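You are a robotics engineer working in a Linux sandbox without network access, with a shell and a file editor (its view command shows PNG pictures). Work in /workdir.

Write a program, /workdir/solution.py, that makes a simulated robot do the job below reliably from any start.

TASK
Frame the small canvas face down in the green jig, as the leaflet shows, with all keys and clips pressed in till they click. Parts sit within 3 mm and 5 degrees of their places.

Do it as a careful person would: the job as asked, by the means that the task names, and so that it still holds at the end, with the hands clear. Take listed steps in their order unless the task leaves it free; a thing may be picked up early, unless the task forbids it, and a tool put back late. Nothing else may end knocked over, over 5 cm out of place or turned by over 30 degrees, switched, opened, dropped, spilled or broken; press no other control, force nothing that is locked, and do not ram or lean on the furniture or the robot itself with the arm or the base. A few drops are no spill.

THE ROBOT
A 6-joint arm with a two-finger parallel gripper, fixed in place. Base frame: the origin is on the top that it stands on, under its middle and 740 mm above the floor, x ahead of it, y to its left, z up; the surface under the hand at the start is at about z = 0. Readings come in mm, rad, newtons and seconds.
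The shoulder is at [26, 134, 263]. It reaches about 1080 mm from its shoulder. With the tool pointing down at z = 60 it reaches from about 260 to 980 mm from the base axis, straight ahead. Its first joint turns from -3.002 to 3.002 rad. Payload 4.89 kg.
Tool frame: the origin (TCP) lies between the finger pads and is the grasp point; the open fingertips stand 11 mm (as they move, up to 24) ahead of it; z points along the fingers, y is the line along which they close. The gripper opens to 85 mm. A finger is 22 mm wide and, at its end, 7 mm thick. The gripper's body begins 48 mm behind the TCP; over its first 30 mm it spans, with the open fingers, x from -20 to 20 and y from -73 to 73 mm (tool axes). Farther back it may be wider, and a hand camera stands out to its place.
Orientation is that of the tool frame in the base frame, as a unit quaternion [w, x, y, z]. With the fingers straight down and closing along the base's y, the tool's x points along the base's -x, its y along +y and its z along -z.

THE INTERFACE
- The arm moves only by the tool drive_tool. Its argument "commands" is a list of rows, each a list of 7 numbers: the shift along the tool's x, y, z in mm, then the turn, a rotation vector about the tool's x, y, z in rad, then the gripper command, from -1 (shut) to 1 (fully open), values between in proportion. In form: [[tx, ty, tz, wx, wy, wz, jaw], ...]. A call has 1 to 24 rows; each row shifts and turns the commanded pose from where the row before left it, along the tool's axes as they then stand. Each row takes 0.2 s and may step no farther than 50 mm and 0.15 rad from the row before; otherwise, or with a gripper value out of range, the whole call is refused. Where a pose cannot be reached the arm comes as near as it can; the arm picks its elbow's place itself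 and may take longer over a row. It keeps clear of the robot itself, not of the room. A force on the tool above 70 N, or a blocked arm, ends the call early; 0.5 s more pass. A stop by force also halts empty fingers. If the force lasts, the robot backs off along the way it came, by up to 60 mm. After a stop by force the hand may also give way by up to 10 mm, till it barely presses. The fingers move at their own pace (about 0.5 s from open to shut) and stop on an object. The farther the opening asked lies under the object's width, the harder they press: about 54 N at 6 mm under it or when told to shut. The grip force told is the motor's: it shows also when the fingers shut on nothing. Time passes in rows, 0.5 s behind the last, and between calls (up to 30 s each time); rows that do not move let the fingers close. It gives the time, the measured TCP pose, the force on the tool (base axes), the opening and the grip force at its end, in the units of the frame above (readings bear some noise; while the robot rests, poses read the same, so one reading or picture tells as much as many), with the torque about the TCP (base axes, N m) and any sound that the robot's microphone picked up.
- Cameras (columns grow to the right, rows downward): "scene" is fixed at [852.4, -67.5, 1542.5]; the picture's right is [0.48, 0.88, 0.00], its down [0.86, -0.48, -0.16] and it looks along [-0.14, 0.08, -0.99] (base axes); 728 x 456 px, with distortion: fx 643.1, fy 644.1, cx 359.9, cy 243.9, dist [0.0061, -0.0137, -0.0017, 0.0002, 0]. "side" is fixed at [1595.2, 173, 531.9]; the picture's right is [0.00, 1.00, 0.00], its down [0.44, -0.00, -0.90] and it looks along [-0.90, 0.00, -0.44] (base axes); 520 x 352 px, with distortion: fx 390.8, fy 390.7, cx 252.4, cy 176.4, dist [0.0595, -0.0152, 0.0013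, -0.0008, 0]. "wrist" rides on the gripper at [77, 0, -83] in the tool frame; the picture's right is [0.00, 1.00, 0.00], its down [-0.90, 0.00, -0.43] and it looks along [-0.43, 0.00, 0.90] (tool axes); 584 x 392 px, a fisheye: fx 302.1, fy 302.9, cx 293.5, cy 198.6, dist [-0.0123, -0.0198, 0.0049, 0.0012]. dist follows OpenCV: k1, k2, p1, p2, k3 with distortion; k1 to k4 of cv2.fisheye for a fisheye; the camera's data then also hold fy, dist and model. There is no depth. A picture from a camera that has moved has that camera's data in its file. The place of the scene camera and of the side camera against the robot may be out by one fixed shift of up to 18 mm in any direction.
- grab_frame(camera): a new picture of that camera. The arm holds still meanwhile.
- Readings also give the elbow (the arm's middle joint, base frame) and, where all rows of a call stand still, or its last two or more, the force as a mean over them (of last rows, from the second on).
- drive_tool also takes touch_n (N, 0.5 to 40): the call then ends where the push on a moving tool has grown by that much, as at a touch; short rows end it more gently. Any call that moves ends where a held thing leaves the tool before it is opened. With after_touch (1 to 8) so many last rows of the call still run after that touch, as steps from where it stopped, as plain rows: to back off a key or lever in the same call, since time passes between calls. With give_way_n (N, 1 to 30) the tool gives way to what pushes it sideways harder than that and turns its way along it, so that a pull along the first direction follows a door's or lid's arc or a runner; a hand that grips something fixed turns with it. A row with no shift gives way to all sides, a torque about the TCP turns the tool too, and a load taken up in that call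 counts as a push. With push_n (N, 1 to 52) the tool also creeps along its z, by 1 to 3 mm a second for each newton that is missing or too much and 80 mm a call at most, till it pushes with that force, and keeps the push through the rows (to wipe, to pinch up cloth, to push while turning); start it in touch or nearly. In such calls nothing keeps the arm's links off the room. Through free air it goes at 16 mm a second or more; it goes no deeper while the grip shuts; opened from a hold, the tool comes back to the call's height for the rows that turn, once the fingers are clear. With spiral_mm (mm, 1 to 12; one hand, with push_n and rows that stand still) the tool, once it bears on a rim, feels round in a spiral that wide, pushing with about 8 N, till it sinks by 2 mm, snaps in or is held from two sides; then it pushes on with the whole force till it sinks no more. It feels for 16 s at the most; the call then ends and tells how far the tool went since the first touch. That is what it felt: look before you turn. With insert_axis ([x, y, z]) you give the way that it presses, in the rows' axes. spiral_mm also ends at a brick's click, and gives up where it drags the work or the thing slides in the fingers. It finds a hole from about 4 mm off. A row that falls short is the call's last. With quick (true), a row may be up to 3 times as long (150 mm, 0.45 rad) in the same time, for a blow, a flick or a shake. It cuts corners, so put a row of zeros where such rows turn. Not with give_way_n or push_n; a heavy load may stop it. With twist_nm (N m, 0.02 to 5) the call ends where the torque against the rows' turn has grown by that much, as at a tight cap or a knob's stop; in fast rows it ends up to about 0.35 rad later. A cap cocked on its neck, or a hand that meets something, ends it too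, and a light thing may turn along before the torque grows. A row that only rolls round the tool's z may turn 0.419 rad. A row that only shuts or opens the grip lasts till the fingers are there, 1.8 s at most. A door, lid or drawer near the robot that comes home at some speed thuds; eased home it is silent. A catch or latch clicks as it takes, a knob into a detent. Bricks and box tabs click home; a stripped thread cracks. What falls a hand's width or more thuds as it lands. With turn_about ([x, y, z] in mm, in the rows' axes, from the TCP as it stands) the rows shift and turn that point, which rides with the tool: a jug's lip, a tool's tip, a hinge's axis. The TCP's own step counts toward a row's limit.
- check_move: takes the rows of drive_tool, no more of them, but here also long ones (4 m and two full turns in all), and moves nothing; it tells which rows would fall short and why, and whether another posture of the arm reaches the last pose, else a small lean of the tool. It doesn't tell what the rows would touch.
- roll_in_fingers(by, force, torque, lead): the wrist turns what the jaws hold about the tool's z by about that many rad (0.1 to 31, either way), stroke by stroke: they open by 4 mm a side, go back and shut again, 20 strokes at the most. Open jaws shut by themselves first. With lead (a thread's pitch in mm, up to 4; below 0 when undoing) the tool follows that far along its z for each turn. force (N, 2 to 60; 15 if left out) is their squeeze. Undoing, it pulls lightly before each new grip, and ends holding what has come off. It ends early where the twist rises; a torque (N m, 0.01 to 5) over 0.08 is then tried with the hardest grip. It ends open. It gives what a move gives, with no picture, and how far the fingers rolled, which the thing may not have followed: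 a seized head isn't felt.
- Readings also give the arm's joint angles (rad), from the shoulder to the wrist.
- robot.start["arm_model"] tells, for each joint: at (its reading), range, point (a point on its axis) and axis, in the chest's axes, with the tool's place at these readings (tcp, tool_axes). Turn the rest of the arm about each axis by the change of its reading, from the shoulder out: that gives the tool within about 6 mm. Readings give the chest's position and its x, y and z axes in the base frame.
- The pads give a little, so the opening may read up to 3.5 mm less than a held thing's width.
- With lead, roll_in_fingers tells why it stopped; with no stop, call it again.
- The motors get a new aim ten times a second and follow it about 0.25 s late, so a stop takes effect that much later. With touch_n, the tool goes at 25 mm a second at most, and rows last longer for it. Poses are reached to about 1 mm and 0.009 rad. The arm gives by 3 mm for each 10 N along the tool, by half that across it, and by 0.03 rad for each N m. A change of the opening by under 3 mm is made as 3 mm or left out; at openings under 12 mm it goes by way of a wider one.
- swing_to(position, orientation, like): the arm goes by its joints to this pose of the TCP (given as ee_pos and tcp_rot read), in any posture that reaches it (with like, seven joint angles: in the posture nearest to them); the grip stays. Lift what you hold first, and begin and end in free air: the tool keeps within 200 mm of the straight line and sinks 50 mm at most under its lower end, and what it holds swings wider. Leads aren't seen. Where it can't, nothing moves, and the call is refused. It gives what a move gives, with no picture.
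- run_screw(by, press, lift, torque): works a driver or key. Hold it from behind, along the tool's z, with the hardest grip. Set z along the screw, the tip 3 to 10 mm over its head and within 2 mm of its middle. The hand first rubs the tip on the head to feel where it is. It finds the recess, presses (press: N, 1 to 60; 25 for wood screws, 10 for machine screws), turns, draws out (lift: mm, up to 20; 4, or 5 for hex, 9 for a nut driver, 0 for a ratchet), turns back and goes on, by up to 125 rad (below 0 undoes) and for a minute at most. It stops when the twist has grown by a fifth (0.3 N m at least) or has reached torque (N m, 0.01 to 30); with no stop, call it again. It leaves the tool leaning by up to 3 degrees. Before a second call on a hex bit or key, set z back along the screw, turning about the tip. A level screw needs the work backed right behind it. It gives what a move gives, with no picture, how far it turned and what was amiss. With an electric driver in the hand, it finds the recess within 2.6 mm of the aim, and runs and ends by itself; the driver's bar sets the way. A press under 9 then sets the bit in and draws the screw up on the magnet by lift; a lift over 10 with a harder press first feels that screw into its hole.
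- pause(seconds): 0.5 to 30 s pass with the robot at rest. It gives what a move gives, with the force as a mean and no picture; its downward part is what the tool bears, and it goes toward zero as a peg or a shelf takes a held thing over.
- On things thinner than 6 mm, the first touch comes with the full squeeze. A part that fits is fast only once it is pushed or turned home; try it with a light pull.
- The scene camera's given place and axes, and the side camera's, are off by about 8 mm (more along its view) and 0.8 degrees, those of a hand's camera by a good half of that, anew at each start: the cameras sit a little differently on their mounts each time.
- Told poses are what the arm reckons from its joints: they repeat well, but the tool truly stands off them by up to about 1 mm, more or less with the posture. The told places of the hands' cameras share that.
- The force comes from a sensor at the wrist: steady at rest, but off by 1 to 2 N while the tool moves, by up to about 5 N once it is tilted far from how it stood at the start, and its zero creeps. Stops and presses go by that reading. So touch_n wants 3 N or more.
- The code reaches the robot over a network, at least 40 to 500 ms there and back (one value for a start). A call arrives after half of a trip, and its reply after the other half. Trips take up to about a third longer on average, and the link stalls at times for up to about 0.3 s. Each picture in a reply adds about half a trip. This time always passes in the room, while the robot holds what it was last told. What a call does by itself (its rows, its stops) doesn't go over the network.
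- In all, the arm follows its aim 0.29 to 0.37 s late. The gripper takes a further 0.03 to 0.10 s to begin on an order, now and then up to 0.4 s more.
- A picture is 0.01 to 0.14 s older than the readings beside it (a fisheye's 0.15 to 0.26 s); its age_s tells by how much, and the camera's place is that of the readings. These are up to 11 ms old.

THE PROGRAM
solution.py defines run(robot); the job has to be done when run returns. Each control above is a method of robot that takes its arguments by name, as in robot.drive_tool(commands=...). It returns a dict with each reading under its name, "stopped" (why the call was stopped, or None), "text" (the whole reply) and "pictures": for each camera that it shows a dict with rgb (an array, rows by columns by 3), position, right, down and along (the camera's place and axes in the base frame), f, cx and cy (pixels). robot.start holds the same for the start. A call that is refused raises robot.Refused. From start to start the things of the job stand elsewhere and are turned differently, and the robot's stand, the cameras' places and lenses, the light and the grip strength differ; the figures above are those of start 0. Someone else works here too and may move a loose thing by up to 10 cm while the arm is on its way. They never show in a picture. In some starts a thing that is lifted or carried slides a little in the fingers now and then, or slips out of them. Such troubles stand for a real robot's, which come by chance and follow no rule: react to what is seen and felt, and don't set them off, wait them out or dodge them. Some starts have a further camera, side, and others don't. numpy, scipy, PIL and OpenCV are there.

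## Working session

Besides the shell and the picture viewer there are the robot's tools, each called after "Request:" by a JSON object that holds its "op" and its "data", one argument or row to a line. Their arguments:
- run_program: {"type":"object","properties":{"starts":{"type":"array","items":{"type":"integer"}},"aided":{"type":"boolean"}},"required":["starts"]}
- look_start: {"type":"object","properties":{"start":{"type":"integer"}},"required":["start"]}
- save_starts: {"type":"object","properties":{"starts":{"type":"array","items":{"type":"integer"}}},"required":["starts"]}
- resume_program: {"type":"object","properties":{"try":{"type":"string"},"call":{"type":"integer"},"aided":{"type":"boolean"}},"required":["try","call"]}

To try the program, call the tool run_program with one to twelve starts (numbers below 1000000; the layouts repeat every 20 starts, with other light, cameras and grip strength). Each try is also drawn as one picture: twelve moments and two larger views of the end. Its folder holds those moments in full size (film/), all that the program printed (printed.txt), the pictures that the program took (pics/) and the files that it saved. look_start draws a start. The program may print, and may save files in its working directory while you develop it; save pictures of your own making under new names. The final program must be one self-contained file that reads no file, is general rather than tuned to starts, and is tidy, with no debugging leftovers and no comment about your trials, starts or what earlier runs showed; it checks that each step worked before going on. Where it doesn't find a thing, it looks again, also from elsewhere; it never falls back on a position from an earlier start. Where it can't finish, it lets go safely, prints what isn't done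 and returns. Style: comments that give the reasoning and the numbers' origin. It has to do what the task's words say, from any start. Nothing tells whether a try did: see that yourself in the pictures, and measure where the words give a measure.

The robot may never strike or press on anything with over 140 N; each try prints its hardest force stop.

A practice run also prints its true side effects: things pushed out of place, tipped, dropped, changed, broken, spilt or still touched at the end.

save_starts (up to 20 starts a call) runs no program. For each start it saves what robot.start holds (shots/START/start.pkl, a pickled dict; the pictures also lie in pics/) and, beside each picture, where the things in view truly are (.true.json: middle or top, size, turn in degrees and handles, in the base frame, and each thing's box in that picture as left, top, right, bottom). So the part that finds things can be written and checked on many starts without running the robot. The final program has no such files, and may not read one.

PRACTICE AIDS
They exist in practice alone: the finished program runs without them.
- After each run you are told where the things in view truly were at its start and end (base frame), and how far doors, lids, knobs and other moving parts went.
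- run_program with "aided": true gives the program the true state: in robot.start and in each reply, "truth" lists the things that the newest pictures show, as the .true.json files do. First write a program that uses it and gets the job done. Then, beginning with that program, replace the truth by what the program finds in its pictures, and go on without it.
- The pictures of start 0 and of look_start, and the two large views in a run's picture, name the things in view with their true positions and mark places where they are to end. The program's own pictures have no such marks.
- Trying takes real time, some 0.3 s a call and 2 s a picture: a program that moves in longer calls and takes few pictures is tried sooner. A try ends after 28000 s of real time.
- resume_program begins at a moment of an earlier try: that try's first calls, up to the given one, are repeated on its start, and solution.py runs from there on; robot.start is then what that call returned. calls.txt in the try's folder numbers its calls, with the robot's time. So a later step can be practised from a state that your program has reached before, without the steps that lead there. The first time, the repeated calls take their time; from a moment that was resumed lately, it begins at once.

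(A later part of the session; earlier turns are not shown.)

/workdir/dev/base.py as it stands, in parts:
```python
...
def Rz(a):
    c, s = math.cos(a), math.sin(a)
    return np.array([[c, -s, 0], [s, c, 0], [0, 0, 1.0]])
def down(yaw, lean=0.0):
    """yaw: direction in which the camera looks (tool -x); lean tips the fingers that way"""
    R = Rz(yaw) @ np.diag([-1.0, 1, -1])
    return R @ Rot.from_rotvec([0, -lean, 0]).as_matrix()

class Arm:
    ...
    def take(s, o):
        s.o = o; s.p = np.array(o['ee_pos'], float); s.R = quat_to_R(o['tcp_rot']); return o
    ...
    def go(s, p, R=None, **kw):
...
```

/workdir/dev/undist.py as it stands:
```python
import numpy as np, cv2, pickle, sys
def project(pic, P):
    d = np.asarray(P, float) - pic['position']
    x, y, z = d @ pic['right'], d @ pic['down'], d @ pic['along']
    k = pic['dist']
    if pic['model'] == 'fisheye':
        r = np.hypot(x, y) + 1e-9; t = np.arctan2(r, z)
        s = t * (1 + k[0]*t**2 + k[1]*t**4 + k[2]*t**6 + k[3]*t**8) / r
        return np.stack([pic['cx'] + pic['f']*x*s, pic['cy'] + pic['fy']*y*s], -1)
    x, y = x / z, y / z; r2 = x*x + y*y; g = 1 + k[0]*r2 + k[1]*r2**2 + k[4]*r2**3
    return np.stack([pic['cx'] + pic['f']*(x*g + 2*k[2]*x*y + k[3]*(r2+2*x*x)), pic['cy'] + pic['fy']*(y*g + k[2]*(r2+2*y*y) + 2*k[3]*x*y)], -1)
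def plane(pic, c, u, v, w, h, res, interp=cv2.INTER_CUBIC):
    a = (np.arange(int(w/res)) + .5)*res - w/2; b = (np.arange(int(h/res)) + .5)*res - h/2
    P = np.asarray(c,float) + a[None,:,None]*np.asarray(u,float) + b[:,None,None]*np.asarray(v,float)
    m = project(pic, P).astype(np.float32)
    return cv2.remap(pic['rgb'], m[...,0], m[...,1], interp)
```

```bash
cd /workdir; cat runs/004_start0/printed.txt | cut -c1-200
```

```text
view p [575.1 150.3 195.7] err [0.   0.2  0.69] [-0.14 -1.05  5.26] F [-1.2, 0.1, 0.2] [-0.05, -0.17, -0.03] w 85.2 0.0 []
view p [575.  150.2 195.1] err [0.1  0.1  0.09] [7.09 2.11 2.01] F [-1.0, 0.3, -0.3] [-0.04, -0.12, -0.01] w 85.2 0.0 []
view p [575.2 150.  195.3] err [0.3  0.1  0.29] [-5.82 -1.45  0.02] F [0.6, -0.5, 0.0] [0.07, 0.09, -0.02] w 85.2 0.1 []
view p [575.2 150.2 195.1] err [0.1  0.3  0.09] [ 0.15 -3.8   2.96] F [0.9, 0.1, 0.0] [-0.02, 0.12, -0.05] w 85.2 0.0 []
view p [574.9 162.9 126.3] err [-0.1   0.24  0.11] [-0.74  2.    5.61] F [0.6, -0.4, 0.3] [0.07, 0.09, -0.03] w 85.2 0.1 []
view p [588.  150.2 126.2] err [0.34 0.2  0.01] [1.46 3.04 4.23] F [-0.2, -0.3, -0.1] [0.03, 0.0, 0.0] w 85.2 0.0 []
view p [574.7 137.3 126.8] err [-0.3  -0.04  0.61] [7.01 0.59 0.92] F [-1.0, 0.3, -0.2] [-0.06, -0.13, -0.03] w 85.2 0.1 []
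corner p [564.6 -53.   79. ] err [-0.42 -0.85  0.32] [-4.27  2.88 -3.14] F [-1.0, 0.1, 0.1] [-0.03, -0.13, 0.0] w 85.2 0.1 []
corner p [564.7 -29.6  78.9] err [-0.32  0.09  0.22] [-0.26 -1.16  0.12] F [0.4, -0.9, -0.2] [0.13, 0.05, -0.02] w 85.2 0.0 []
corner p [777.  159.8  79.1] err [-0.15 -0.18  0.42] [ 2.54 -0.21  3.79] F [-0.8, -0.2, -0.3] [0.04, -0.11, -0.01] w 85.2 0.0 []
corner p [777.2 181.9  79. ] err [ 0.05 -0.54  0.32] [-1.94 -1.98 -1.88] F [0.3, -0.6, -0.4] [0.09, 0.06, -0.01] w 85.2 0.0 []
corner p [607.4 329.2  79.6] err [-0.04 -0.49  0.92] [-1.74 -5.03  5.27] F [-0.3, -0.3, -0.2] [0.03, -0.04, -0.01] w 85.2 0.1 []
corner p [607.6 351.7  78.9] err [ 0.16 -0.45  0.22] [-2.17 -2.08  0.72] F [0.7, -0.2, -0.4] [0.03, 0.09, -0.02] w 85.2 0.1 []
small p [575.3 149.6 119.9] err [ 0.  -0.4 -0.1] [-2.  0. -2.] F [-0.1, 0.0, -0.2] [0.01, -0.01, -0.01] w 85.2 0.1 []
small p [575.3 149.6 119.9] err [-0.3 -0.4 -0.1] [-2.  0. -2.] F [-0.3, 0.2, -0.2] [-0.03, -0.03, 0.0] w 85.2 0.0 []
small p [575.3 149.6 119.9] err [-0.6 -0.4 -0.1] [-2.  0. -2.] F [-0.3, 0.3, -0.2] [-0.05, -0.04, 0.01] w 85.2 0.1 []
small p [576.5 148.9 120.7] err [ 0.3 -1.1  0.7] [-2.  0. -2.] F [-0.3, 0.4, -0.4] [-0.07, -0.02, -0.02] w 85.2 0.0 []
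small p [576.7 150.3 120.8] err [0.2 0.3 0.8] [-2.  0. -2.] F [-0.1, -0.2, -0.2] [0.03, -0.01, 0.0] w 85.2 0.0 []
pause p [576.7 150.2 120.8] err [0.2 0.2 0.8] [-2.  0. -2.] F [0.0, -0.2, -0.1] [0.03, 0.01, 0.0] w 85.2 0.0 []
grip p [575.5 150.   60.4] err [0.5 0.  0.4] [-2.  0. -2.] F [-0.1, 0.4, 0.1] [-0.07, -0.02, 0.02] w 85.2 0.0 []
STOP stopped in row 10: the force on the tool changed by as much as was asked; the commanded pose now lies on the row's line, as far along as the tool got
touch p [575.5 149.5  23.4] err [0. 0. 0.] [0. 0. 0.] F [-0.6, 0.5, 1.5] [-0.08, -0.05, 0.01] w 85.2 0.4 []
time_s: 55.4
ee_pos: [575.5, 149.5, 23.4]
tcp_rot: [0.0, -0.001, 1.0, 0.0]
wrist_force: [-0.6, 0.5, 1.5]
moment: [-0.08, -0.05, 0.01]
gripper_width: 85.2
gripper_force: 0.4
joint angles: [0.03, 0.6, 0.0, 2.065, 2.665, 1.571, 0.028]
elbow: [300.0, 14.0, 613.9]
joints allow a turn about the tool's z of: [2.967, -2.967]
chest position: [0.2, -0.0, 263.1]
chest axes: [[1.0, 0.0, 0.0], [0.0, 1.0, 0.0], [0.0, 0.0, 1.0]]
stopped in row 10: the force on the tool changed by as much as was asked; the commanded pose now lies on the row's line, as far along as the tool got
after p [575.5 149.5  23.4] err [0. 0. 0.] [0. 0. 0.] F [-0.6, 0.2, 0.6] [-0.04, -0.03, 0.01] w 85.2 0.9 []
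grip p [574.3 150.1  59.5] err [-0.7  0.1 -0.5] [-2. -0. -0.] F [0.0, 0.0, -0.1] [0.0, 0.0, -0.02] w 70.1 0.0 []
STOP stopped in row 8: the force on the tool changed by as much as was asked; the commanded pose now lies on the row's line, as far along as the tool got
touch p [574.7 150.   28.7] err [0. 0. 0.] [0. 0. 0.] F [0.0, 0.3, 0.8] [-0.07, 0.0, 0.0] w 70.1 0.7 []
after p [574.7 150.   28.7] err [0. 0. 0.] [-2. -0. -0.] F [0.0, 0.4, 0.7] [-0.07, -0.04, 0.01] w 70.1 0.0 []
grip p [574.6 150.1  59.8] err [-0.4  0.1 -0.2] [-2. -0. -0.] F [-0.2, 0.3, -0.6] [-0.05, -0.02, -0.02] w 55.2 0.1 []
STOP stopped in row 8: the force on the tool changed by as much as was asked; the commanded pose now lies on the row's line, as far along as the tool got
touch p [574.9 150.1  32.5] err [0. 0. 0.] [0. 0. 0.] F [-0.4, 0.8, 1.6] [-0.13, -0.04, 0.0] w 55.2 0.1 []
after p [574.9 150.1  32.5] err [0. 0. 0.] [0. 0. 0.] F [-0.3, 0.9, 0.9] [-0.13, -0.02, 0.01] w 55.2 0.2 []
grip p [574.8 150.1  60.3] err [-0.2  0.1  0.3] [0. 0. 0.] F [-0.4, 0.1, -0.2] [-0.03, -0.05, -0.01] w 40.0 0.2 []
STOP stopped in row 7: the force on the tool changed by as much as was asked; the commanded pose now lies on the row's line, as far along as the tool got
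touch p [574.8 150.1  34.8] err [0. 0. 0.] [0. 0. 0.] F [-0.8, 0.3, 0.9] [-0.03, -0.06, 0.01] w 40.0 0.1 []
after p [574.9 150.   34.8] err [ 0.1 -0.1  0. ] [0. 0. 0.] F [-0.8, 0.2, 0.4] [-0.02, -0.05, 0.01] w 40.0 0.1 []
grip p [575.  150.   60.1] err [0.  0.  0.1] [0. 0. 0.] F [-0.2, -0.2, -0.9] [0.04, -0.04, -0.02] w 30.1 0.1 []
STOP stopped in row 7: the force on the tool changed by as much as was asked; the commanded pose now lies on the row's line, as far along as the tool got
touch p [575.1 150.3  35.7] err [0. 0. 0.] [0. 0. 0.] F [0.0, 0.0, 1.1] [0.01, 0.04, 0.01] w 30.1 0.0 []
after p [575.1 150.3  35.7] err [0. 0. 0.] [0. 0. 0.] F [-0.1, 0.1, 0.4] [0.0, 0.03, 0.01] w 30.1 0.1 []
grip p [575.1 150.2  60.2] err [0.1 0.2 0.2] [0. 0. 0.] F [0.0, 0.1, -0.6] [-0.03, 0.01, -0.01] w 20.1 0.0 []
STOP stopped in row 7: the force on the tool changed by as much as was asked; the commanded pose now lies on the row's line, as far along as the tool got
touch p [575.1 150.1  36.4] err [0. 0. 0.] [0. 0. 0.] F [-0.3, 0.1, 1.1] [-0.02, -0.02, 0.0] w 20.1 0.1 []
after p [575.1 150.1  36.4] err [0. 0. 0.] [0. 0. 0.] F [-0.5, 0.0, 0.5] [0.0, -0.04, 0.01] w 20.1 0.2 []
grip p [575.  150.2  59.8] err [ 0.   0.2 -0.2] [0. 0. 0.] F [-0.1, -0.1, -0.6] [0.0, -0.03, -0.02] w 12.1 0.0 []
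STOP stopped in row 7: the force on the tool changed by as much as was asked; the commanded pose now lies on the row's line, as far along as the tool got
touch p [575.  150.3  36.4] err [0. 0. 0.] [0. 0. 0.] F [-0.7, 0.2, 1.2] [-0.04, -0.07, 0.0] w 12.1 0.1 []
after p [575.1 150.3  36.4] err [0.1 0.  0. ] [0. 0. 0.] F [-0.5, 0.2, 0.2] [-0.03, -0.04, 0.0] w 12.1 0.2 []
grip p [574.8 149.3  60.5] err [-0.2 -0.7  0.5] [0. 0. 0.] F [-0.1, -0.1, -0.8] [0.02, -0.01, -0.01] w 0.0 40.1 []
STOP stopped in row 7: the force on the tool changed by as much as was asked; the commanded pose now lies on the row's line, as far along as the tool got
touch p [574.8 149.4  36.2] err [0. 0. 0.] [0. 0. 0.] F [-0.3, -0.1, 1.5] [0.0, -0.02, 0.01] w 0.0 40.8 []
after p [574.8 149.4  36.2] err [0. 0. 0.] [0. 0. 0.] F [-0.6, -0.1, 1.0] [0.0, -0.05, 0.01] w 0.0 40.1 []
STOP stopped in row 13: the force on the tool changed by as much as was asked; the commanded pose now lies on the row's line, as far along as the tool got
table p [721.1 299.7  24.6] err [0. 0. 0.] [0. 0. 0.] F [-0.8, -0.3, 1.2] [0.02, 0.0, 0.0] w 0.0 40.5 []
STOP stopped in row 9: the force on the tool passed its limit at 70 N (the readings are from after the stop); the commanded pose is now the measured one
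mould p [369.4  -5.3  49.9] err [0. 0. 0.] [0. 0. 0.] F [-0.6, 0.6, 4.0] [-0.09, -0.1, 0.0] w 0.0 40.7 []
STOP stopped in row 10: the force on the tool changed by as much as was asked; the commanded pose now lies on the row's line, as far along as the tool got
holder p [729.9 486.8  40.5] err [0. 0. 0.] [0. 0. 0.] F [-0.5, -0.4, 1.9] [0.02, -0.02, 0.01] w 0.0 44.0 []
```

```bash
cd /workdir && cat > dev/calib0.py <<'E'
import sys; sys.path.insert(0,'dev')
from undist import *
from scipy.spatial.transform import Rotation as Rot
from scipy.optimize import least_squares
np.set_printoptions(precision=3,suppress=True,linewidth=150)
L=pickle.load(open('runs/004_start0/log.pkl','rb'))
def rays(pic,uv):
    x=(uv[...,0]-pic['cx'])/pic['f']; y=(uv[...,1]-pic['cy'])/pic['fy']; rd=np.hypot(x,y)+1e-12; t=rd.copy(); k=pic['dist']
    for _ in range(10): t=rd/(1+k[0]*t**2+k[1]*t**4+k[2]*t**6+k[3]*t**8)
    s=np.sin(t)/rd
    return (x*s)[...,None]*pic['right']+(y*s)[...,None]*pic['down']+np.cos(t)[...,None]*pic['along']
def fix(pic,c):
    A=np.stack([pic['right'],pic['down'],pic['along']],1)
    B=A@Rot.from_rotvec(c[3:6]).as_matrix()
    q=dict(pic); q['position']=pic['position']+A@c[:3]; q['right'],q['down'],q['along']=B.T
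    return q
if __name__=='__main__':
    for l in L[:6]:
        p=l[3]; print(l[2].T@(p['position']-l[1]), l[2].T@p['right'], l[2].T@p['along'],p['age_s'])
    # holder holes and moulding holes as points
    obs=[]
    pts=[np.array([728+d*.7071,488+d*.7071,16]) for d in (-75,-25,25,75)]+[np.array([391,-26,24.])+3.5*np.array([.695,.719,0])]
    for l in L:
        p=l[3]
        if p['model']!='fisheye': continue
        g=cv2.cvtColor(p['rgb'],cv2.COLOR_RGB2GRAY).astype(np.float32)
        for j,P in enumerate(pts):
            if np.linalg.norm(P-p['position'])>420: continue
            uv=project(p,P)
            if not(25<uv[0]<560 and 25<uv[1]<250): continue
            im=plane(p,P,[1,0,0],[0,1,0],30,30,.25)[:,:,0].astype(np.float32)
            m=np.median(im); b=cv2.GaussianBlur(im,(0,0),2)
            n,lab,st,ce=cv2.connectedComponentsWithStats((b<m*.55).astype(np.uint8))
            ok=[i for i in range(1,n) if 150<st[i,4]<900 and st[i,0]>0 and st[i,1]>0 and st[i,0]+st[i,2]<120 and st[i,1]+st[i,3]<120]
            if len(ok)!=1: continue
            c=(ce[ok[0]]+.5)*.25-15
            obs.append((p,j,project(p,P+[c[0],c[1],0]),np.sqrt(st[ok[0],4]/np.pi)*.5))
    print(len(obs),[round(o[3],1) for o in obs])
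    def res(x):
        P=x[6:].reshape(-1,2)
        return np.concatenate([project(fix(p,x[:6]),[*P[j],pts[j][2]])-uv for p,j,uv,_ in obs]+[x[:3]/10,x[3:6]/.03])
    r=least_squares(res,np.r_[np.zeros(6),np.array(pts)[:,:2].ravel()],loss='soft_l1')
    print(r.x[:6],r.x[6:].reshape(-1,2)); print(r.fun[:-6].reshape(-1,2).T)
    np.save('dev/c0.npy',r.x[:6])
E
python3 dev/calib0.py
```

```text
[ 76.491  -0.179 -82.882] [0.002 1.    0.   ] [-0.432  0.001  0.902] 0.204
[ 77.267  -0.108 -82.917] [ 0.     1.    -0.001] [-0.43   0.001  0.903] 0.21
[ 76.987   0.481 -82.977] [0.    1.    0.001] [-0.43  -0.001  0.903] 0.209
[ 76.358   0.185 -83.17 ] [-0.  1. -0.] [-0.429  0.     0.903] 0.192
[ 77.027   0.73  -82.676] [-0.     1.    -0.002] [-0.43   0.001  0.903] 0.189
[ 77.434   0.252 -83.027] [0.002 1.    0.002] [-0.431 -0.001  0.903] 0.212
20 [np.float64(5.8), np.float64(4.8), np.float64(4.8), np.float64(5.9), np.float64(6.9), np.float64(6.7), np.float64(6.7), np.float64(6.8), np.float64(6.9), np.float64(6.8), np.float64(6.8), np.float64(7.0), np.float64(6.9), np.float64(6.8), np.float64(7.0), np.float64(7.0), np.float64(6.8), np.float64(6.3), np.float64(6.1), np.float64(5.8)]
[ 0.675 -0.173  4.234 -0.003 -0.007 -0.002] [[675.406 435.303]
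 [710.712 470.508]
 [745.93  505.798]
 [781.326 541.087]
 [392.18  -25.824]]
[[ 0.768 -0.779  0.449  0.67  -0.51  -0.841  0.205  0.377  0.285  0.289 -0.54  -0.631 -0.578 -0.024  0.207  0.397  0.29   0.486 -0.149 -0.774]
 [ 0.642  0.225 -0.271 -1.3   -0.135 -0.265 -0.35  -0.15  -0.132  0.13  -0.114  0.184  0.108  0.538  0.314  0.364  0.07  -0.507  0.26   0.05 ]]
```

```bash
cd /workdir && cat >> dev/undist.py <<'E'
def grid(im, w, h, res, step=10):
    im = im.copy()
    for k in range(-int(w/2/step), int(w/2/step)+1):
        x = int((k*step + w/2)/res); cv2.line(im,(x,0),(x,8),(0,255,255),1); cv2.putText(im,str(k*step),(x-10,20),0,.35,(0,255,255),1)
        for j in range(-int(h/2/step), int(h/2/step)+1):
            cv2.circle(im,(x,int((j*step+h/2)/res)),1,(0,255,255),-1)
    for k in range(-int(h/2/step), int(h/2/step)+1):
        y = int((k*step + h/2)/res); cv2.putText(im,str(k*step),(2,y+4),0,.35,(0,255,255),1)
    return im
E
python3 - <<'E'
import sys; sys.path.insert(0,'dev')
from calib0 import *
c=np.load('dev/c0.npy')
print([(i,l[0]) for i,l in enumerate(L)])
u=np.array([.7071,.7071,0]); v=np.array([.7071,-.7071,0])
im=plane(fix(L[2][3],c),[575,150,22],u,v,440,380,.5); 
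a=grid(im[:,:,::-1],440,380,.5,20)
cv2.imwrite('view/a.png',a)
d=np.array([.719,-.695,0]); e=np.array([-.695,-.719,0])
M=[l for l in L if l[0]=='mould']
ims=[grid(plane(fix(l[3],c),np.array([391,-26,24.])+d*130,d,e,80,70,.14)[:,:,::-1],80,70,.14) for l in M[1:5]]
cv2.imwrite('view/b.png',np.vstack([np.hstack(ims[:2]),np.hstack(ims[2:])]))
E
```

```text
[(0, 'jig'), (1, 'jig'), (2, 'jig'), (3, 'jig'), (4, 'jig'), (5, 'jig'), (6, 'jig'), (7, 'corner'), (8, 'corner'), (9, 'corner'), (10, 'corner'), (11, 'corner'), (12, 'corner'), (13, 'fingers'), (14, 'fingers'), (15, 'fingers'), (16, 'fingers'), (17, 'fingers'), (18, 'fingers'), (19, 'fingers'), (20, 'fingers'), (21, 'side'), (22, 'holder'), (23, 'holder'), (24, 'holder'), (25, 'mould'), (26, 'mould'), (27, 'mould'), (28, 'mould'), (29, 'mould'), (30, 'side'), (31, 'side'), (32, 'side'), (33, 'side'), (34, 'scene')]
```

View /workdir/view/a.png

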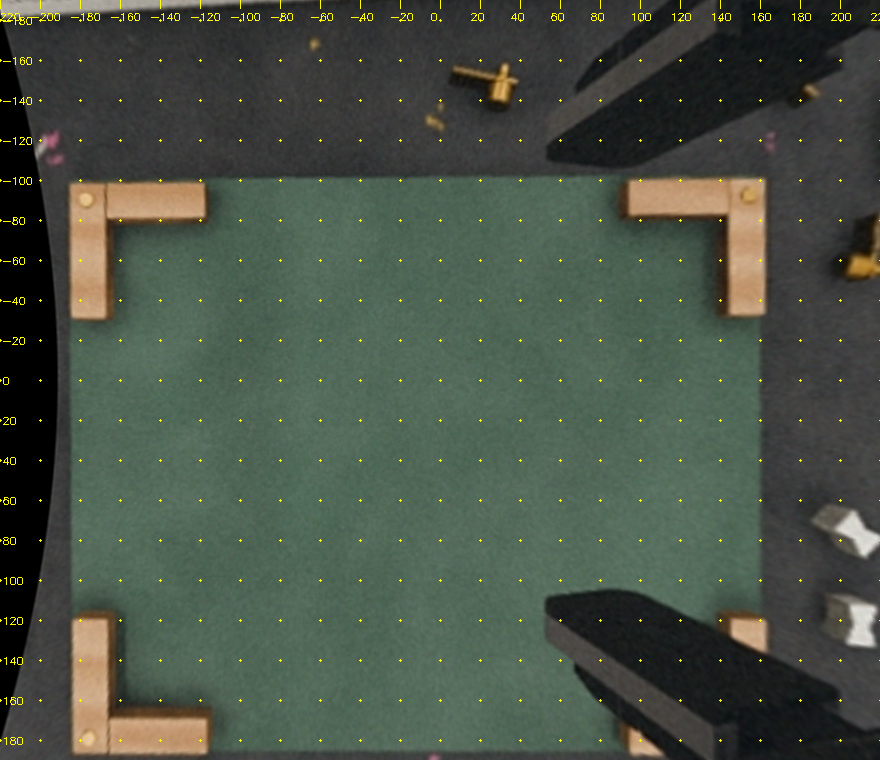

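View /workdir/view/b.png

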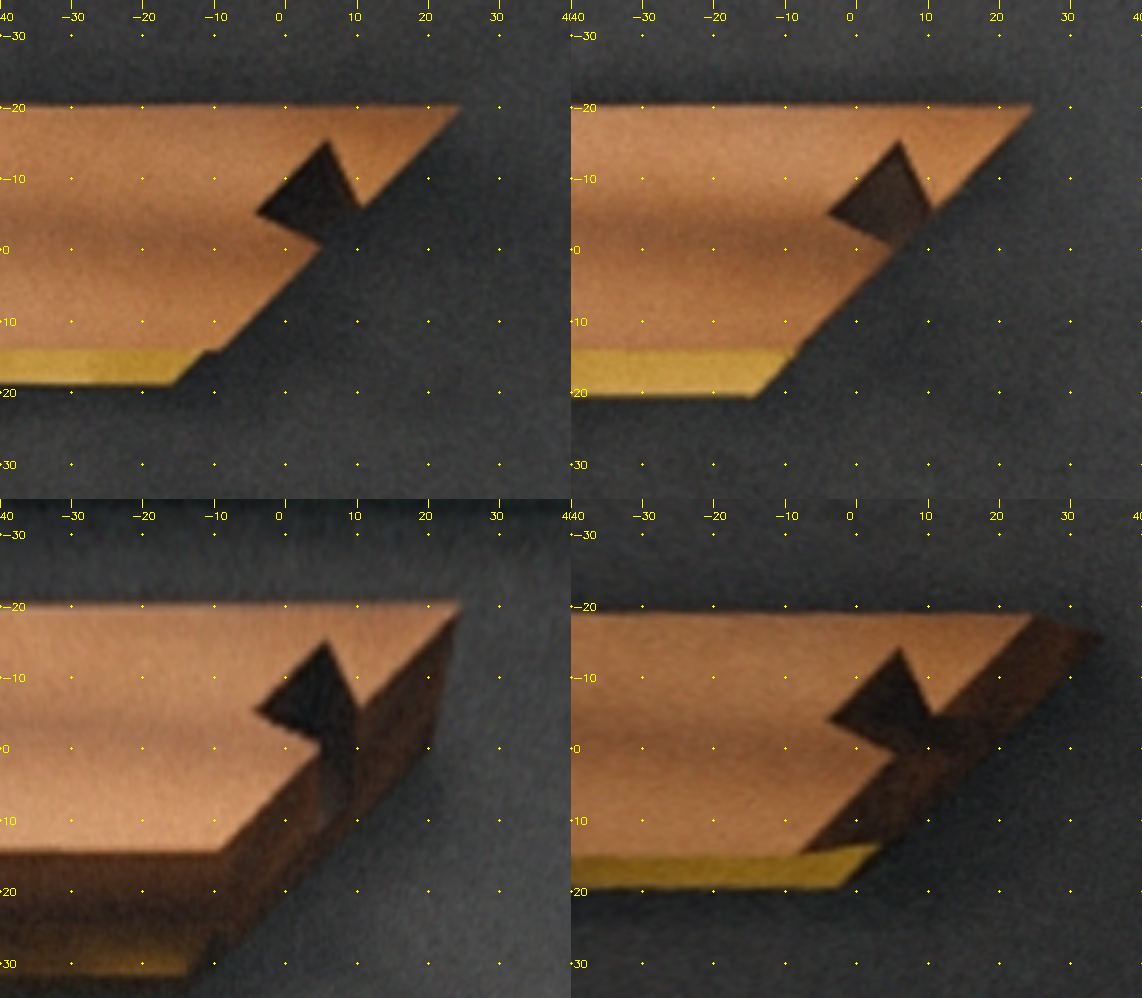

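```bash
cd /workdir && python3 - <<'E'
import sys; sys.path.insert(0,'dev')
from calib0 import *
c=np.load('dev/c0.npy')
ims=[]
for i,(uu) in zip((30,31,32,33),([0,1,0],)*4):
    l=L[i]
    ims.append(grid(plane(l[3],l[1]+[0,0,100],[0,1,0],[0,0,-1],300,300,.6)[:,:,::-1],300,300,.6,20))
cv2.imwrite('view/a.png',(255*(np.vstack([np.hstack(ims[:2]),np.hstack(ims[2:])])/255)**.6).astype(np.uint8))
ims=[L[i][3]['rgb'][:,:,::-1] for i in (15,17,18,20)]
cv2.imwrite('view/b.png',(255*(np.vstack([np.hstack(ims[:2]),np.hstack(ims[2:])])/255)**.6).astype(np.uint8))
E
```

```text
(no output)
```

View /workdir/view/a.png

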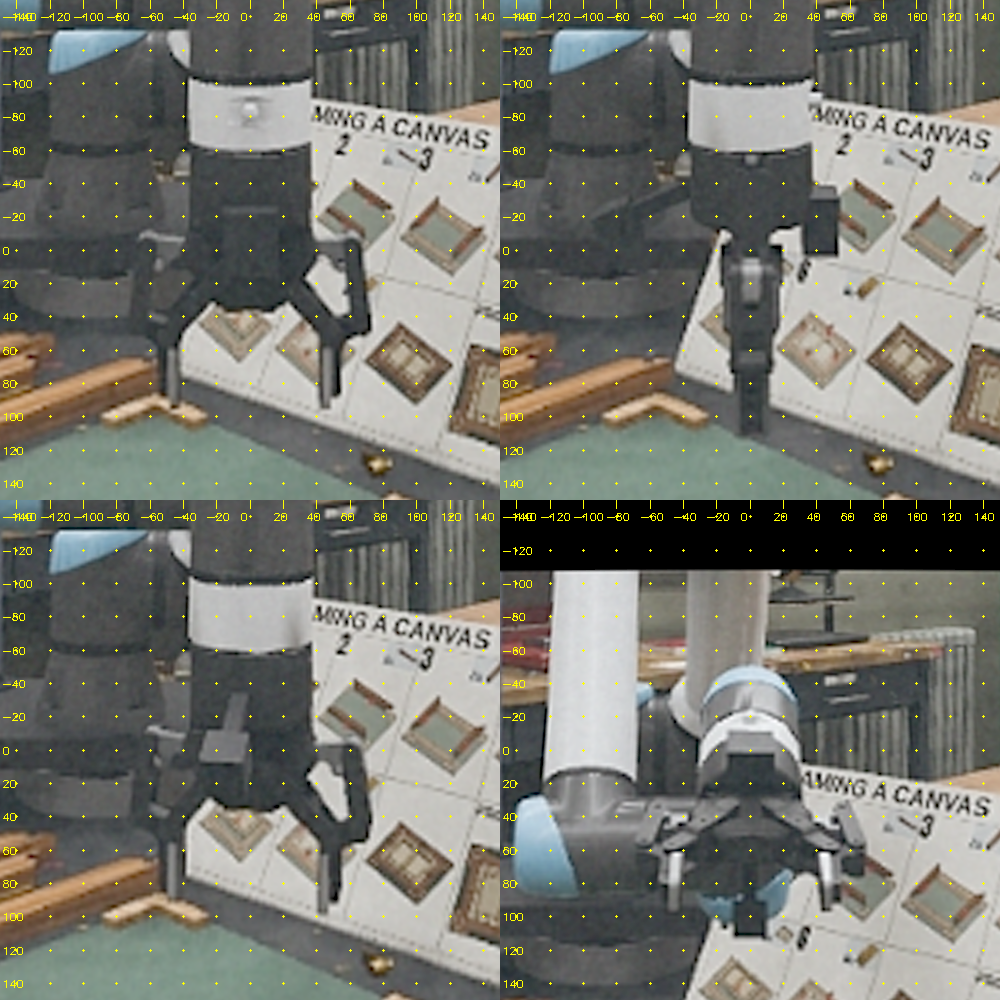

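View /workdir/view/b.png

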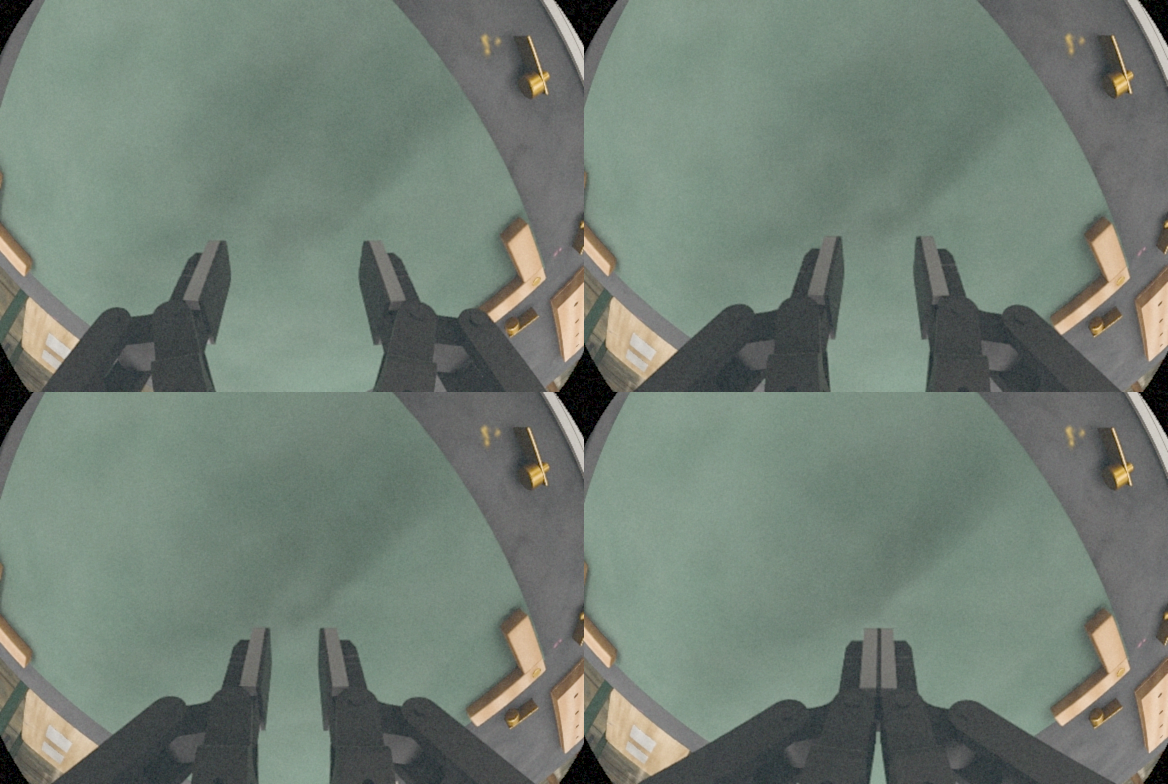

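```bash
cd /workdir && cat > dev/edge0.py <<'E'
import sys; sys.path.insert(0,'dev')
from calib0 import *
from scipy.ndimage import map_coordinates
def poly_samples(poly,z,step,trim=1.5):
    poly=np.asarray(poly,float); P=[];N=[]
    area=np.sum(poly[:,0]*np.roll(poly[:,1],-1)-poly[:,1]*np.roll(poly[:,0],-1))
    for a,b in zip(poly,np.roll(poly,-1,0)):
        l=np.linalg.norm(b-a); d=(b-a)/l; n=np.array([d[1],-d[0]])*np.sign(area)
        for t in np.linspace(.15,.85,step): P.append([*(a+(b-a)*t),z]); N.append([*n,0])
    return np.array(P),np.array(N)
def find(pic,P,N,rng,ch=0):
    g=cv2.GaussianBlur(pic['rgb'][:,:,ch].astype(np.float32),(0,0),.7)
    uv=project(pic,P); T=np.cross(N,[0,0,1.]); t=project(pic,P+T*.5)-uv; n=np.stack([t[:,1],-t[:,0]],1); n/=np.linalg.norm(n,axis=1)[:,None]
    n*=np.sign(np.sum(n*(project(pic,P+N*.5)-uv),1))[:,None]
    s=np.arange(-rng,rng+.01,.25); q=uv[:,None]+n[:,None]*s[None,:,None]
    I=map_coordinates(g,[q[...,1],q[...,0]],order=3,mode='nearest'); d=-np.gradient(I,.25,axis=1)
    k=np.clip(d.argmax(1),1,len(s)-2); i=np.arange(len(k)); a,b,c=d[i,k-1],d[i,k],d[i,k+1]
    off=s[k]+.25*.5*(a-c)/np.minimum(a-2*b+c,-1e-6)
    ok=(b>10)&(k>1)&(k<len(s)-2)&(uv[:,0]>20)&(uv[:,0]<564)&(uv[:,1]>5)&(uv[:,1]<385)
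    ok&=~((uv[:,1]>235)&(abs(uv[:,0]-293)>70))
    return uv+n*off[:,None],n,ok
def place(P,x,y,a):
    c,s=np.cos(a),np.sin(a); return P@np.array([[c,s,0],[-s,c,0],[0,0,1]])+[x,y,0]
def jig(g):
    a,b,w,l,z=g; P=[];N=[]
    for sx in(-1,1):
        for sy in(-1,1):
            p,n=poly_samples(np.array([[a,b],[a-l,b],[a-l,b+w],[a+w,b+w],[a+w,b-l],[a,b-l]])*[sx,sy],z,5); P.append(p);N.append(n)
    return np.vstack(P),np.vstack(N)
def mould(g,L=155):
    w,sm,sd,s0,s1,dl=g; L=L+dl; r=.70711
    m=np.array([L-sm,sm]); along=np.array([-r,r]); inn=np.array([-r,-r])
    half=[[L,0],m-along*s0,m-along*s1+inn*sd,m+along*s1+inn*sd,m+along*s0,[L-w,w]]
    half=np.array(half); poly=np.vstack([half,half[::-1]*[-1,1]])
    return poly_samples(poly,24,5)
def key(g):
    l,e,w=g; return poly_samples([[l,-e],[l,e],[0,w],[-l,e],[-l,-e],[0,-w]],16,5)
def holder(g):
    l,w=g; return poly_samples([[l,-w],[l,w],[-l,w],[-l,-w]],16,8)
if __name__=='__main__':
    L3=pickle.load(open('runs/003_start0/log.pkl','rb'))
    V=[l[3] for l in L+L3[9:] if l[3]['model']=='fisheye']
    objs=[(jig,[155.5,125.5,18,50,22],[597.3,111.8,np.pi/4]),(mould,[34,17,10,4,7.2,0],[405.3,-11.3,np.radians(136)]),(key,[10,7,4],[782,244,np.radians(1)]),(key,[10,7,4],[816,212,np.radians(131)]),(holder,[105,25],[728,488,np.pi/4])]
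    x=np.concatenate([np.load('dev/c0.npy')]+[np.r_[g,p] for _,g,p in objs])
    def unpack(x):
        i=6; out=[]
        for f,g,p in objs:
            P,N=f(x[i:i+len(g)]); i+=len(g); out.append((place(P,*x[i:i+3]),place(N,0,0,x[i+2]))); i+=3
        return np.vstack([o[0] for o in out]),np.vstack([o[1] for o in out])
    for rng in (4,3,2,2):
        P,N=unpack(x); M=[]
        for p in V:
            e,n,ok=find(fix(p,x[:6]),P,N,rng); ok&=np.linalg.norm(P-p['position'],axis=1)<380; M.append((e,n,ok))
        def res(x,split=False):
            P,N=unpack(x)
            r=[np.sum((project(fix(p,x[:6]),P[ok])-e[ok])*n[ok],1) for p,(e,n,ok) in zip(V,M)]
            return r if split else np.concatenate(r)
        r=least_squares(res,x,loss='cauchy',f_scale=.5); x=r.x
    print(x[:6]); i=6
    for f,g,p in objs: print(f.__name__,x[i:i+len(g)],x[i+len(g):i+len(g)+3]*[1,1,180/np.pi]); i+=len(g)+3
    print([ (len(q),round(float(np.median(abs(q))),2)) for q in res(x,True) if len(q)])
    np.save('dev/c1.npy',x[:6])
E
python3 dev/edge0.py; python3 - <<'E'
import pickle,numpy as np
for s in (0,1,6,7,12,17):
    d=pickle.load(open(f'/workdir/shots/{s}/start.pkl','rb')); m=d['arm_model']
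    print(s,d['chest position'],d['chest axes'][0],m['point'][0],m['range'][0],np.linalg.norm(np.subtract(m['point'][6],m['tcp'])))
E
python3 - <<'E'
import sys; sys.path.insert(0,'/workdir/dev')
import os; os.chdir('/workdir')
from calib0 import *
c=np.load('dev/c1.npy')
L3=pickle.load(open('runs/003_start0/log.pkl','rb'))
ims=[]
for i in (14,15,16):
  for z in (7,14):
    a=np.radians(-128); u=np.array([np.cos(a),np.sin(a),0]); v=np.array([u[1],-u[0],0])
    ims.append(grid(plane(fix(L3[i][3],c),[686,357,z],u,v,50,44,.125)[:,:,::-1],50,44,.125,5))
cv2.imwrite('view/a.png',(255*(np.vstack([np.hstack(ims[0::2]),np.hstack(ims[1::2])])/255)**.7).astype(np.uint8))
d=pickle.load(open('shots/3/start.pkl','rb'))
cv2.imwrite('view/b.png',np.hstack([cv2.resize(d['pictures']['scene']['rgb'][20:260,330:560,::-1],None,fx=2,fy=2),cv2.resize(L3[10][3]['rgb'][150:390,400:584,::-1],None,fx=2,fy=2)]))
E
```

```text
[ 0.501  0.437  3.826  0.002 -0.008  0.001]
jig [155.812 125.587  17.775  50.071  22.247] [597.45  109.772  45.052]
mould [34.308 17.474 10.351  3.548  7.321  0.111] [405.55  -12.171 135.993]
key [10.405  7.43   3.714] [781.693 244.724   0.776]
key [10.272  7.388  3.775] [815.883 212.829 131.219]
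holder [104.776  24.964] [728.083 488.015  45.017]
[(75, 0.25), (76, 0.26), (73, 0.2), (154, 0.16), (62, 0.4), (55, 0.31), (99, 0.21), (48, 0.67), (63, 0.51), (83, 0.19), (93, 0.15), (40, 0.52), (39, 0.31), (4, 0.32), (4, 0.17), (4, 0.17), (4, 0.23), (4, 0.19), (4, 0.17), (4, 0.28), (4, 0.16), (29, 0.31), (62, 0.22), (51, 0.79), (25, 1.09), (35, 1.0), (42, 0.17), (56, 0.33), (70, 0.53), (55, 0.58), (70, 0.29), (47, 0.23), (19, 1.35), (67, 0.44), (20, 0.27), (54, 0.21), (16, 0.44), (24, 0.21), (24, 0.92)]
0 [0.2, -0.0, 263.1] [1.0, 0.0, 0.0] [60.0, 0.0, 0.0] [-2.96706, 2.96706] 142.10014074588383
1 [0.0, 0.2, 263.1] [1.0, 0.0002, 0.0] [60.0, 0.0, 0.0] [-2.96706, 2.96706] 142.10017593233306
6 [0.2, -0.0, 262.9] [1.0, -0.0002, 0.0] [60.0, 0.0, 0.0] [-2.96706, 2.96706] 142.00003521126322
7 [0.0, 0.2, 263.0] [1.0, 0.0, 0.0] [60.0, 0.0, 0.0] [-2.96706, 2.96706] 142.10003518648404
12 [0.0, -0.1, 263.1] [1.0, -0.0002, 0.0] [60.0, 0.0, 0.0] [-2.96706, 2.96706] 142.00007042251775
17 [-0.0, -0.0, 262.9] [1.0, 0.0002, 0.0] [60.0, 0.0, 0.0] [-2.96706, 2.96706] 142.0009154900066
```

View /workdir/view/a.png

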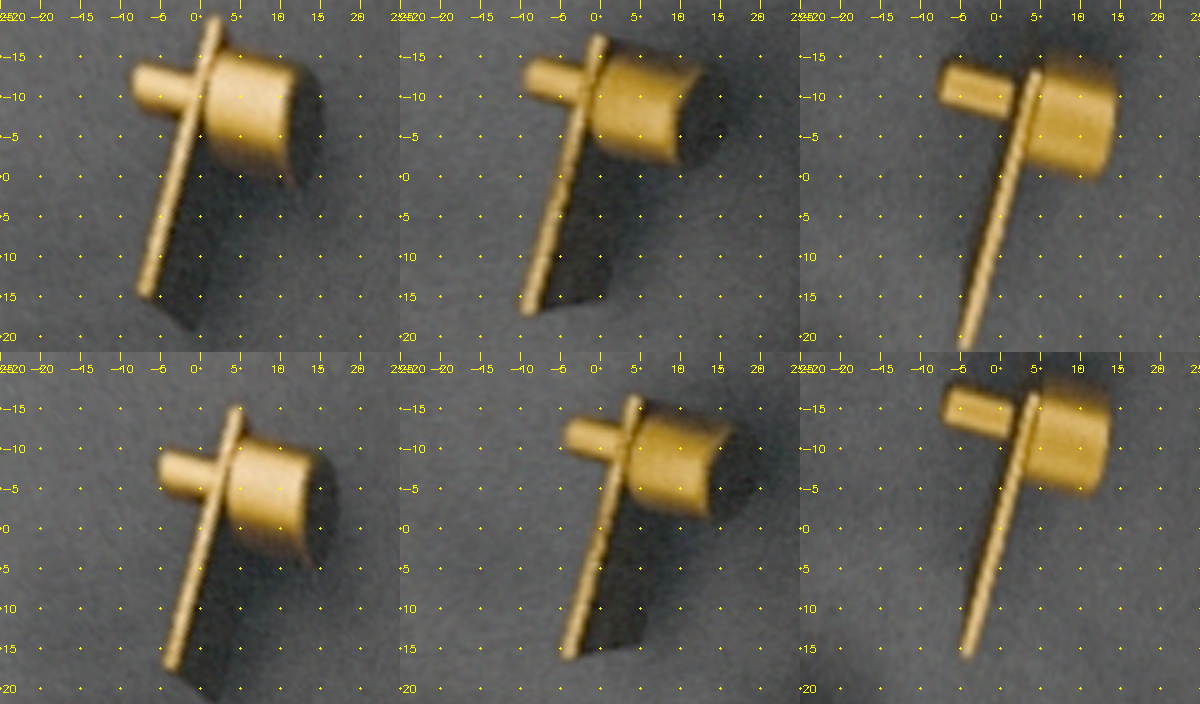

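View /workdir/view/b.png

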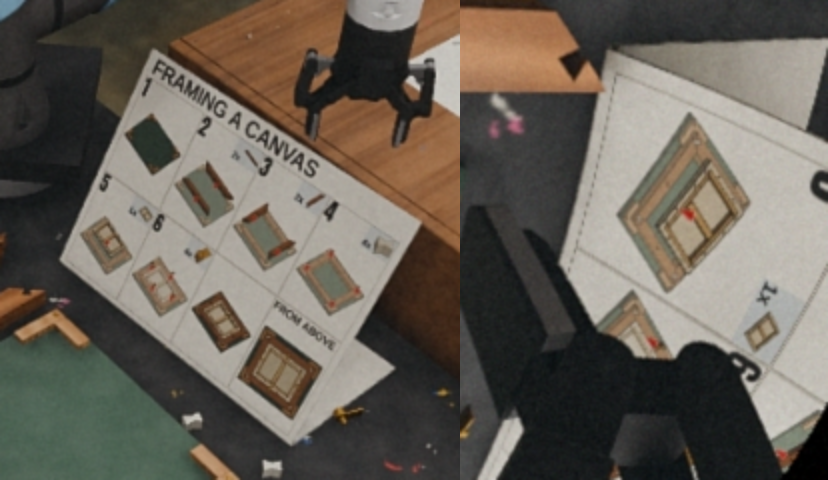

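```bash
cd /workdir && cat > dev/ex3.py <<'E'
def run(robot):
    a = Arm(robot)
    rng = np.random.default_rng(0)
    def e(): return np.r_[a.p - a.cp, Rot.from_matrix(a.cR.T @ a.R).as_rotvec() * 1000]
    def still(n=1): a.take(robot.drive_tool(commands=[[0,0,0,0,0,0,a.jaw]]*n))
    a.go([575, 150, 120], down(0.3)); print(e()); still(); print(e()); still(3); print(e())
    for d in (0.5, 1.2, 2, 4, 10, 30):
        print('step', d)
        for i in range(6):
            v = rng.normal(size=3); v *= d / np.linalg.norm(v)
            a.go(a.cp + v); e0 = e(); still(); print(e0, e() - e0, a.o['joint angles'] if d == .5 else '')
    print('slow 10 mm')
    for i in range(6):
        a.go(a.cp + [0, 0, 10 * (-1) ** i], step=1); print(e())
    print('touch 10 mm')
    for i in range(6):
        a.go(a.cp + [0, 0, 10 * (-1) ** i], step=2, touch_n=5); print(e())
    print('out and back')
    for i in range(8):
        a.take(robot.drive_tool(commands=[[0,0,-3,0,0,0,a.jaw],[0,0,3,0,0,0,a.jaw]])); print(e())
    print('giveway')
    for i in range(4):
        a.go(a.cp + [0, 0, 10 * (-1) ** i], step=2, give_way_n=5); print(e(), a.o['stopped'])
    print('roll')
    for i in range(5):
        a.go(a.cp, Rz(.004) @ a.cR); print(e())
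    print(robot.check_move(commands=[[-500,0,0,0,0,0,1]]))
E
cat dev/base.py dev/ex3.py > solution.py
```

```text
(no output)
```

Request:
{"op": "run_program", "data": {
  "starts": [0]
}}

```text
start 0: the program ran to its end; ended at 114 s after 105 calls; force stops 0; side effects: none; picture: runs/005_start0/film.png
truly, at the start (base frame, mm): long frame moulding middle [391.0, -26.0, 12.0], turned 136.0 degrees; short frame moulding middle [298.0, -134.0, 12.0], turned 134.0 degrees; long frame moulding middle [387.0, -135.0, 12.0], turned -46.0 degrees; short frame moulding middle [267.0, -258.0, 12.0], turned -25.0 degrees; small canvas middle [940.0, 392.0, 9.0], turned -121.0 degrees; dovetail key middle [782.0, 244.0, 8.0], turned -44.0 degrees; canvas clip middle [482.0, 278.0, 7.0], turned -42.0 degrees; dovetail key middle [807.0, 645.0, 8.0], turned 75.0 degrees; canvas clip middle [686.0, 357.0, 7.0], turned -128.0 degrees; dovetail key middle [816.0, 212.0, 8.0], turned 86.0 degrees; canvas clip middle [594.0, 388.0, 7.0], turned 110.0 degrees; dovetail key middle [610.0, 496.0, 8.0], turned 46.0 degrees; canvas clip middle [561.0, 464.0, 7.0], turned -150.0 degrees; leaflet middle [310.0, 310.0, 133.0], turned 48.0 degrees; clip holder middle [728.0, 488.0, 8.0], turned 45.0 degrees
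truly, at the end (base frame, mm): long frame moulding middle [391.0, -26.0, 12.0], turned 136.0 degrees; short frame moulding middle [298.0, -134.0, 12.0], turned 134.0 degrees; long frame moulding middle [387.0, -135.0, 12.0], turned -46.0 degrees; short frame moulding middle [267.0, -258.0, 12.0], turned -25.0 degrees; small canvas middle [940.0, 392.0, 9.0], turned -121.0 degrees; dovetail key middle [782.0, 244.0, 8.0], turned -44.0 degrees; canvas clip middle [482.0, 278.0, 7.0], turned -42.0 degrees; dovetail key middle [807.0, 645.0, 8.0], turned 75.0 degrees; canvas clip middle [686.0, 357.0, 7.0], turned -128.0 degrees; dovetail key middle [816.0, 212.0, 8.0], turned 86.0 degrees; canvas clip middle [594.0, 388.0, 7.0], turned 110.0 degrees; dovetail key middle [610.0, 496.0, 8.0], turned 46.0 degrees; canvas clip middle [561.0, 464.0, 7.0], turned -150.0 degrees; leaflet middle [310.0, 310.0, 133.0], turned 48.0 degrees
[ 0.44 -0.25 -0.43 -1.68 -2.28 -3.02] [ 0.   0.2 -0.2  0.   0.   0. ] 
[-0.5   0.    0.34  0.    0.   -1.04] [ 0.2  -0.2   0.1  -1.68 -2.28  0.  ] 
[-0.59 -0.23  0.32 -1.68 -2.28 -1.04] [ 1.   0.1 -0.3  0.   0.   0. ] 
[-0.29 -0.73  0.25 -1.68 -2.28 -1.04] [0. 0. 0. 0. 0. 0.] 
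[ 0.48 -0.29 -0.03 -1.68 -2.28 -1.04] [-0.1 -0.1 -0.2  0.   0.   0. ] 
step 30
[-0.22  0.02  0.1   0.    0.   -1.04] [-0.1  -0.3   0.   -1.68 -2.28  0.  ] 
[ 0.27 -0.08  0.03 -1.68 -2.28 -1.04] [-0.1 -0.1  0.   0.   0.   0. ] 
[ 0.29 -0.55 -0.04 -3.95 -0.6  -1.04] [-0.1   0.2   0.4   2.28 -1.68 -0.  ] 
[-0.2   0.22  0.35  0.6  -3.95 -1.04] [ 0.3  -0.1  -0.5  -2.28  1.68 -0.  ] 
[ 0.34  0.04  0.07 -3.66 -2.57 -1.04] [ 0.    0.3  -0.2   1.98  0.3  -0.  ] 
[ 0.07  0.38 -0.34 -1.38 -4.25 -1.04] [ 0.1   0.1  -0.1  -0.3   1.98 -0.  ] 
slow 10 mm
[ 0.47  0.18  0.06 -1.68 -2.28 -1.04]
[ 0.77  0.18  0.16 -1.68 -2.28 -1.04]
[ 0.37  0.08  0.46 -1.68 -2.28 -1.04]
[ 0.67  0.28  0.66 -1.68 -2.28 -1.04]
[ 0.27  0.28 -0.04 -1.68 -2.28 -1.04]
[ 0.57  0.38  0.16 -1.68 -2.28 -1.04]
touch 10 mm
[ 0.07  0.38  0.36 -1.68 -2.28 -1.04]
[ 0.37  0.18  0.56 -1.68 -2.28 -1.04]
[ 0.17  0.28  0.06 -1.68 -2.28 -1.04]
[ 0.07  0.68  0.36 -1.68 -2.28 -1.04]
[ 0.07  0.48 -0.14 -1.68 -2.28 -1.04]
[ 0.37  0.48  0.16 -1.68 -2.28 -1.04]
out and back
[ 0.27  0.48  0.16 -1.68 -2.28 -1.04]
[ 0.27  0.48 -0.04 -1.68 -2.28 -1.04]
[ 0.27  0.48 -0.14 -1.68 -2.28 -1.04]
[ 0.17  0.58  0.46 -1.68 -2.28 -1.04]
[ 0.07  0.58  0.36 -1.68 -2.28 -1.04]
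[ 0.87  0.08  0.36 -1.68 -2.28 -1.04]
[ 0.07  0.48  0.26 -1.68 -2.28 -1.04]
[ 0.07  0.48 -0.04 -1.68 -2.28 -1.04]
giveway
[ 0.17  0.28 -0.14 -1.68 -2.28 -1.04] None
[ 0.37  0.48  0.36 -1.68 -2.28 -1.04] None
[ 0.07  0.38  0.06 -1.68 -2.28 -1.04] None
[ 0.47  0.38  0.36 -1.68 -2.28 -1.04] None
roll
[ 0.37  0.38  0.36 -1.67 -2.28  2.96]
[ 0.37  0.38  0.36 -1.67 -2.28  6.96]
[ 0.37  0.38  0.36 -1.66 -2.29  0.77]
[ 0.37  0.38  0.36 -1.66 -2.29  4.77]
[ 0.37  0.38  0.36 -1.66 -2.29  0.56]
{'stopped': None, 'text': 'would fall short: row 1 (row 1: joint 3 at its end (1 is at the shoulder); short by 42.0 mm and 0.0 rad; no clear posture reaches the last pose from here; it does with the tool turned by [0.157, -0.489, 0.0] rad about the base axes)', 'would fall short': 'row 1 (row 1: joint 3 at its end (1 is at the shoulder); short by 42.0 mm and 0.0 rad; no clear posture reaches the last pose from here; it does with the tool turned by [0.157, -0.489, 0.0] rad about the base axes)', 'pictures': {}}
```

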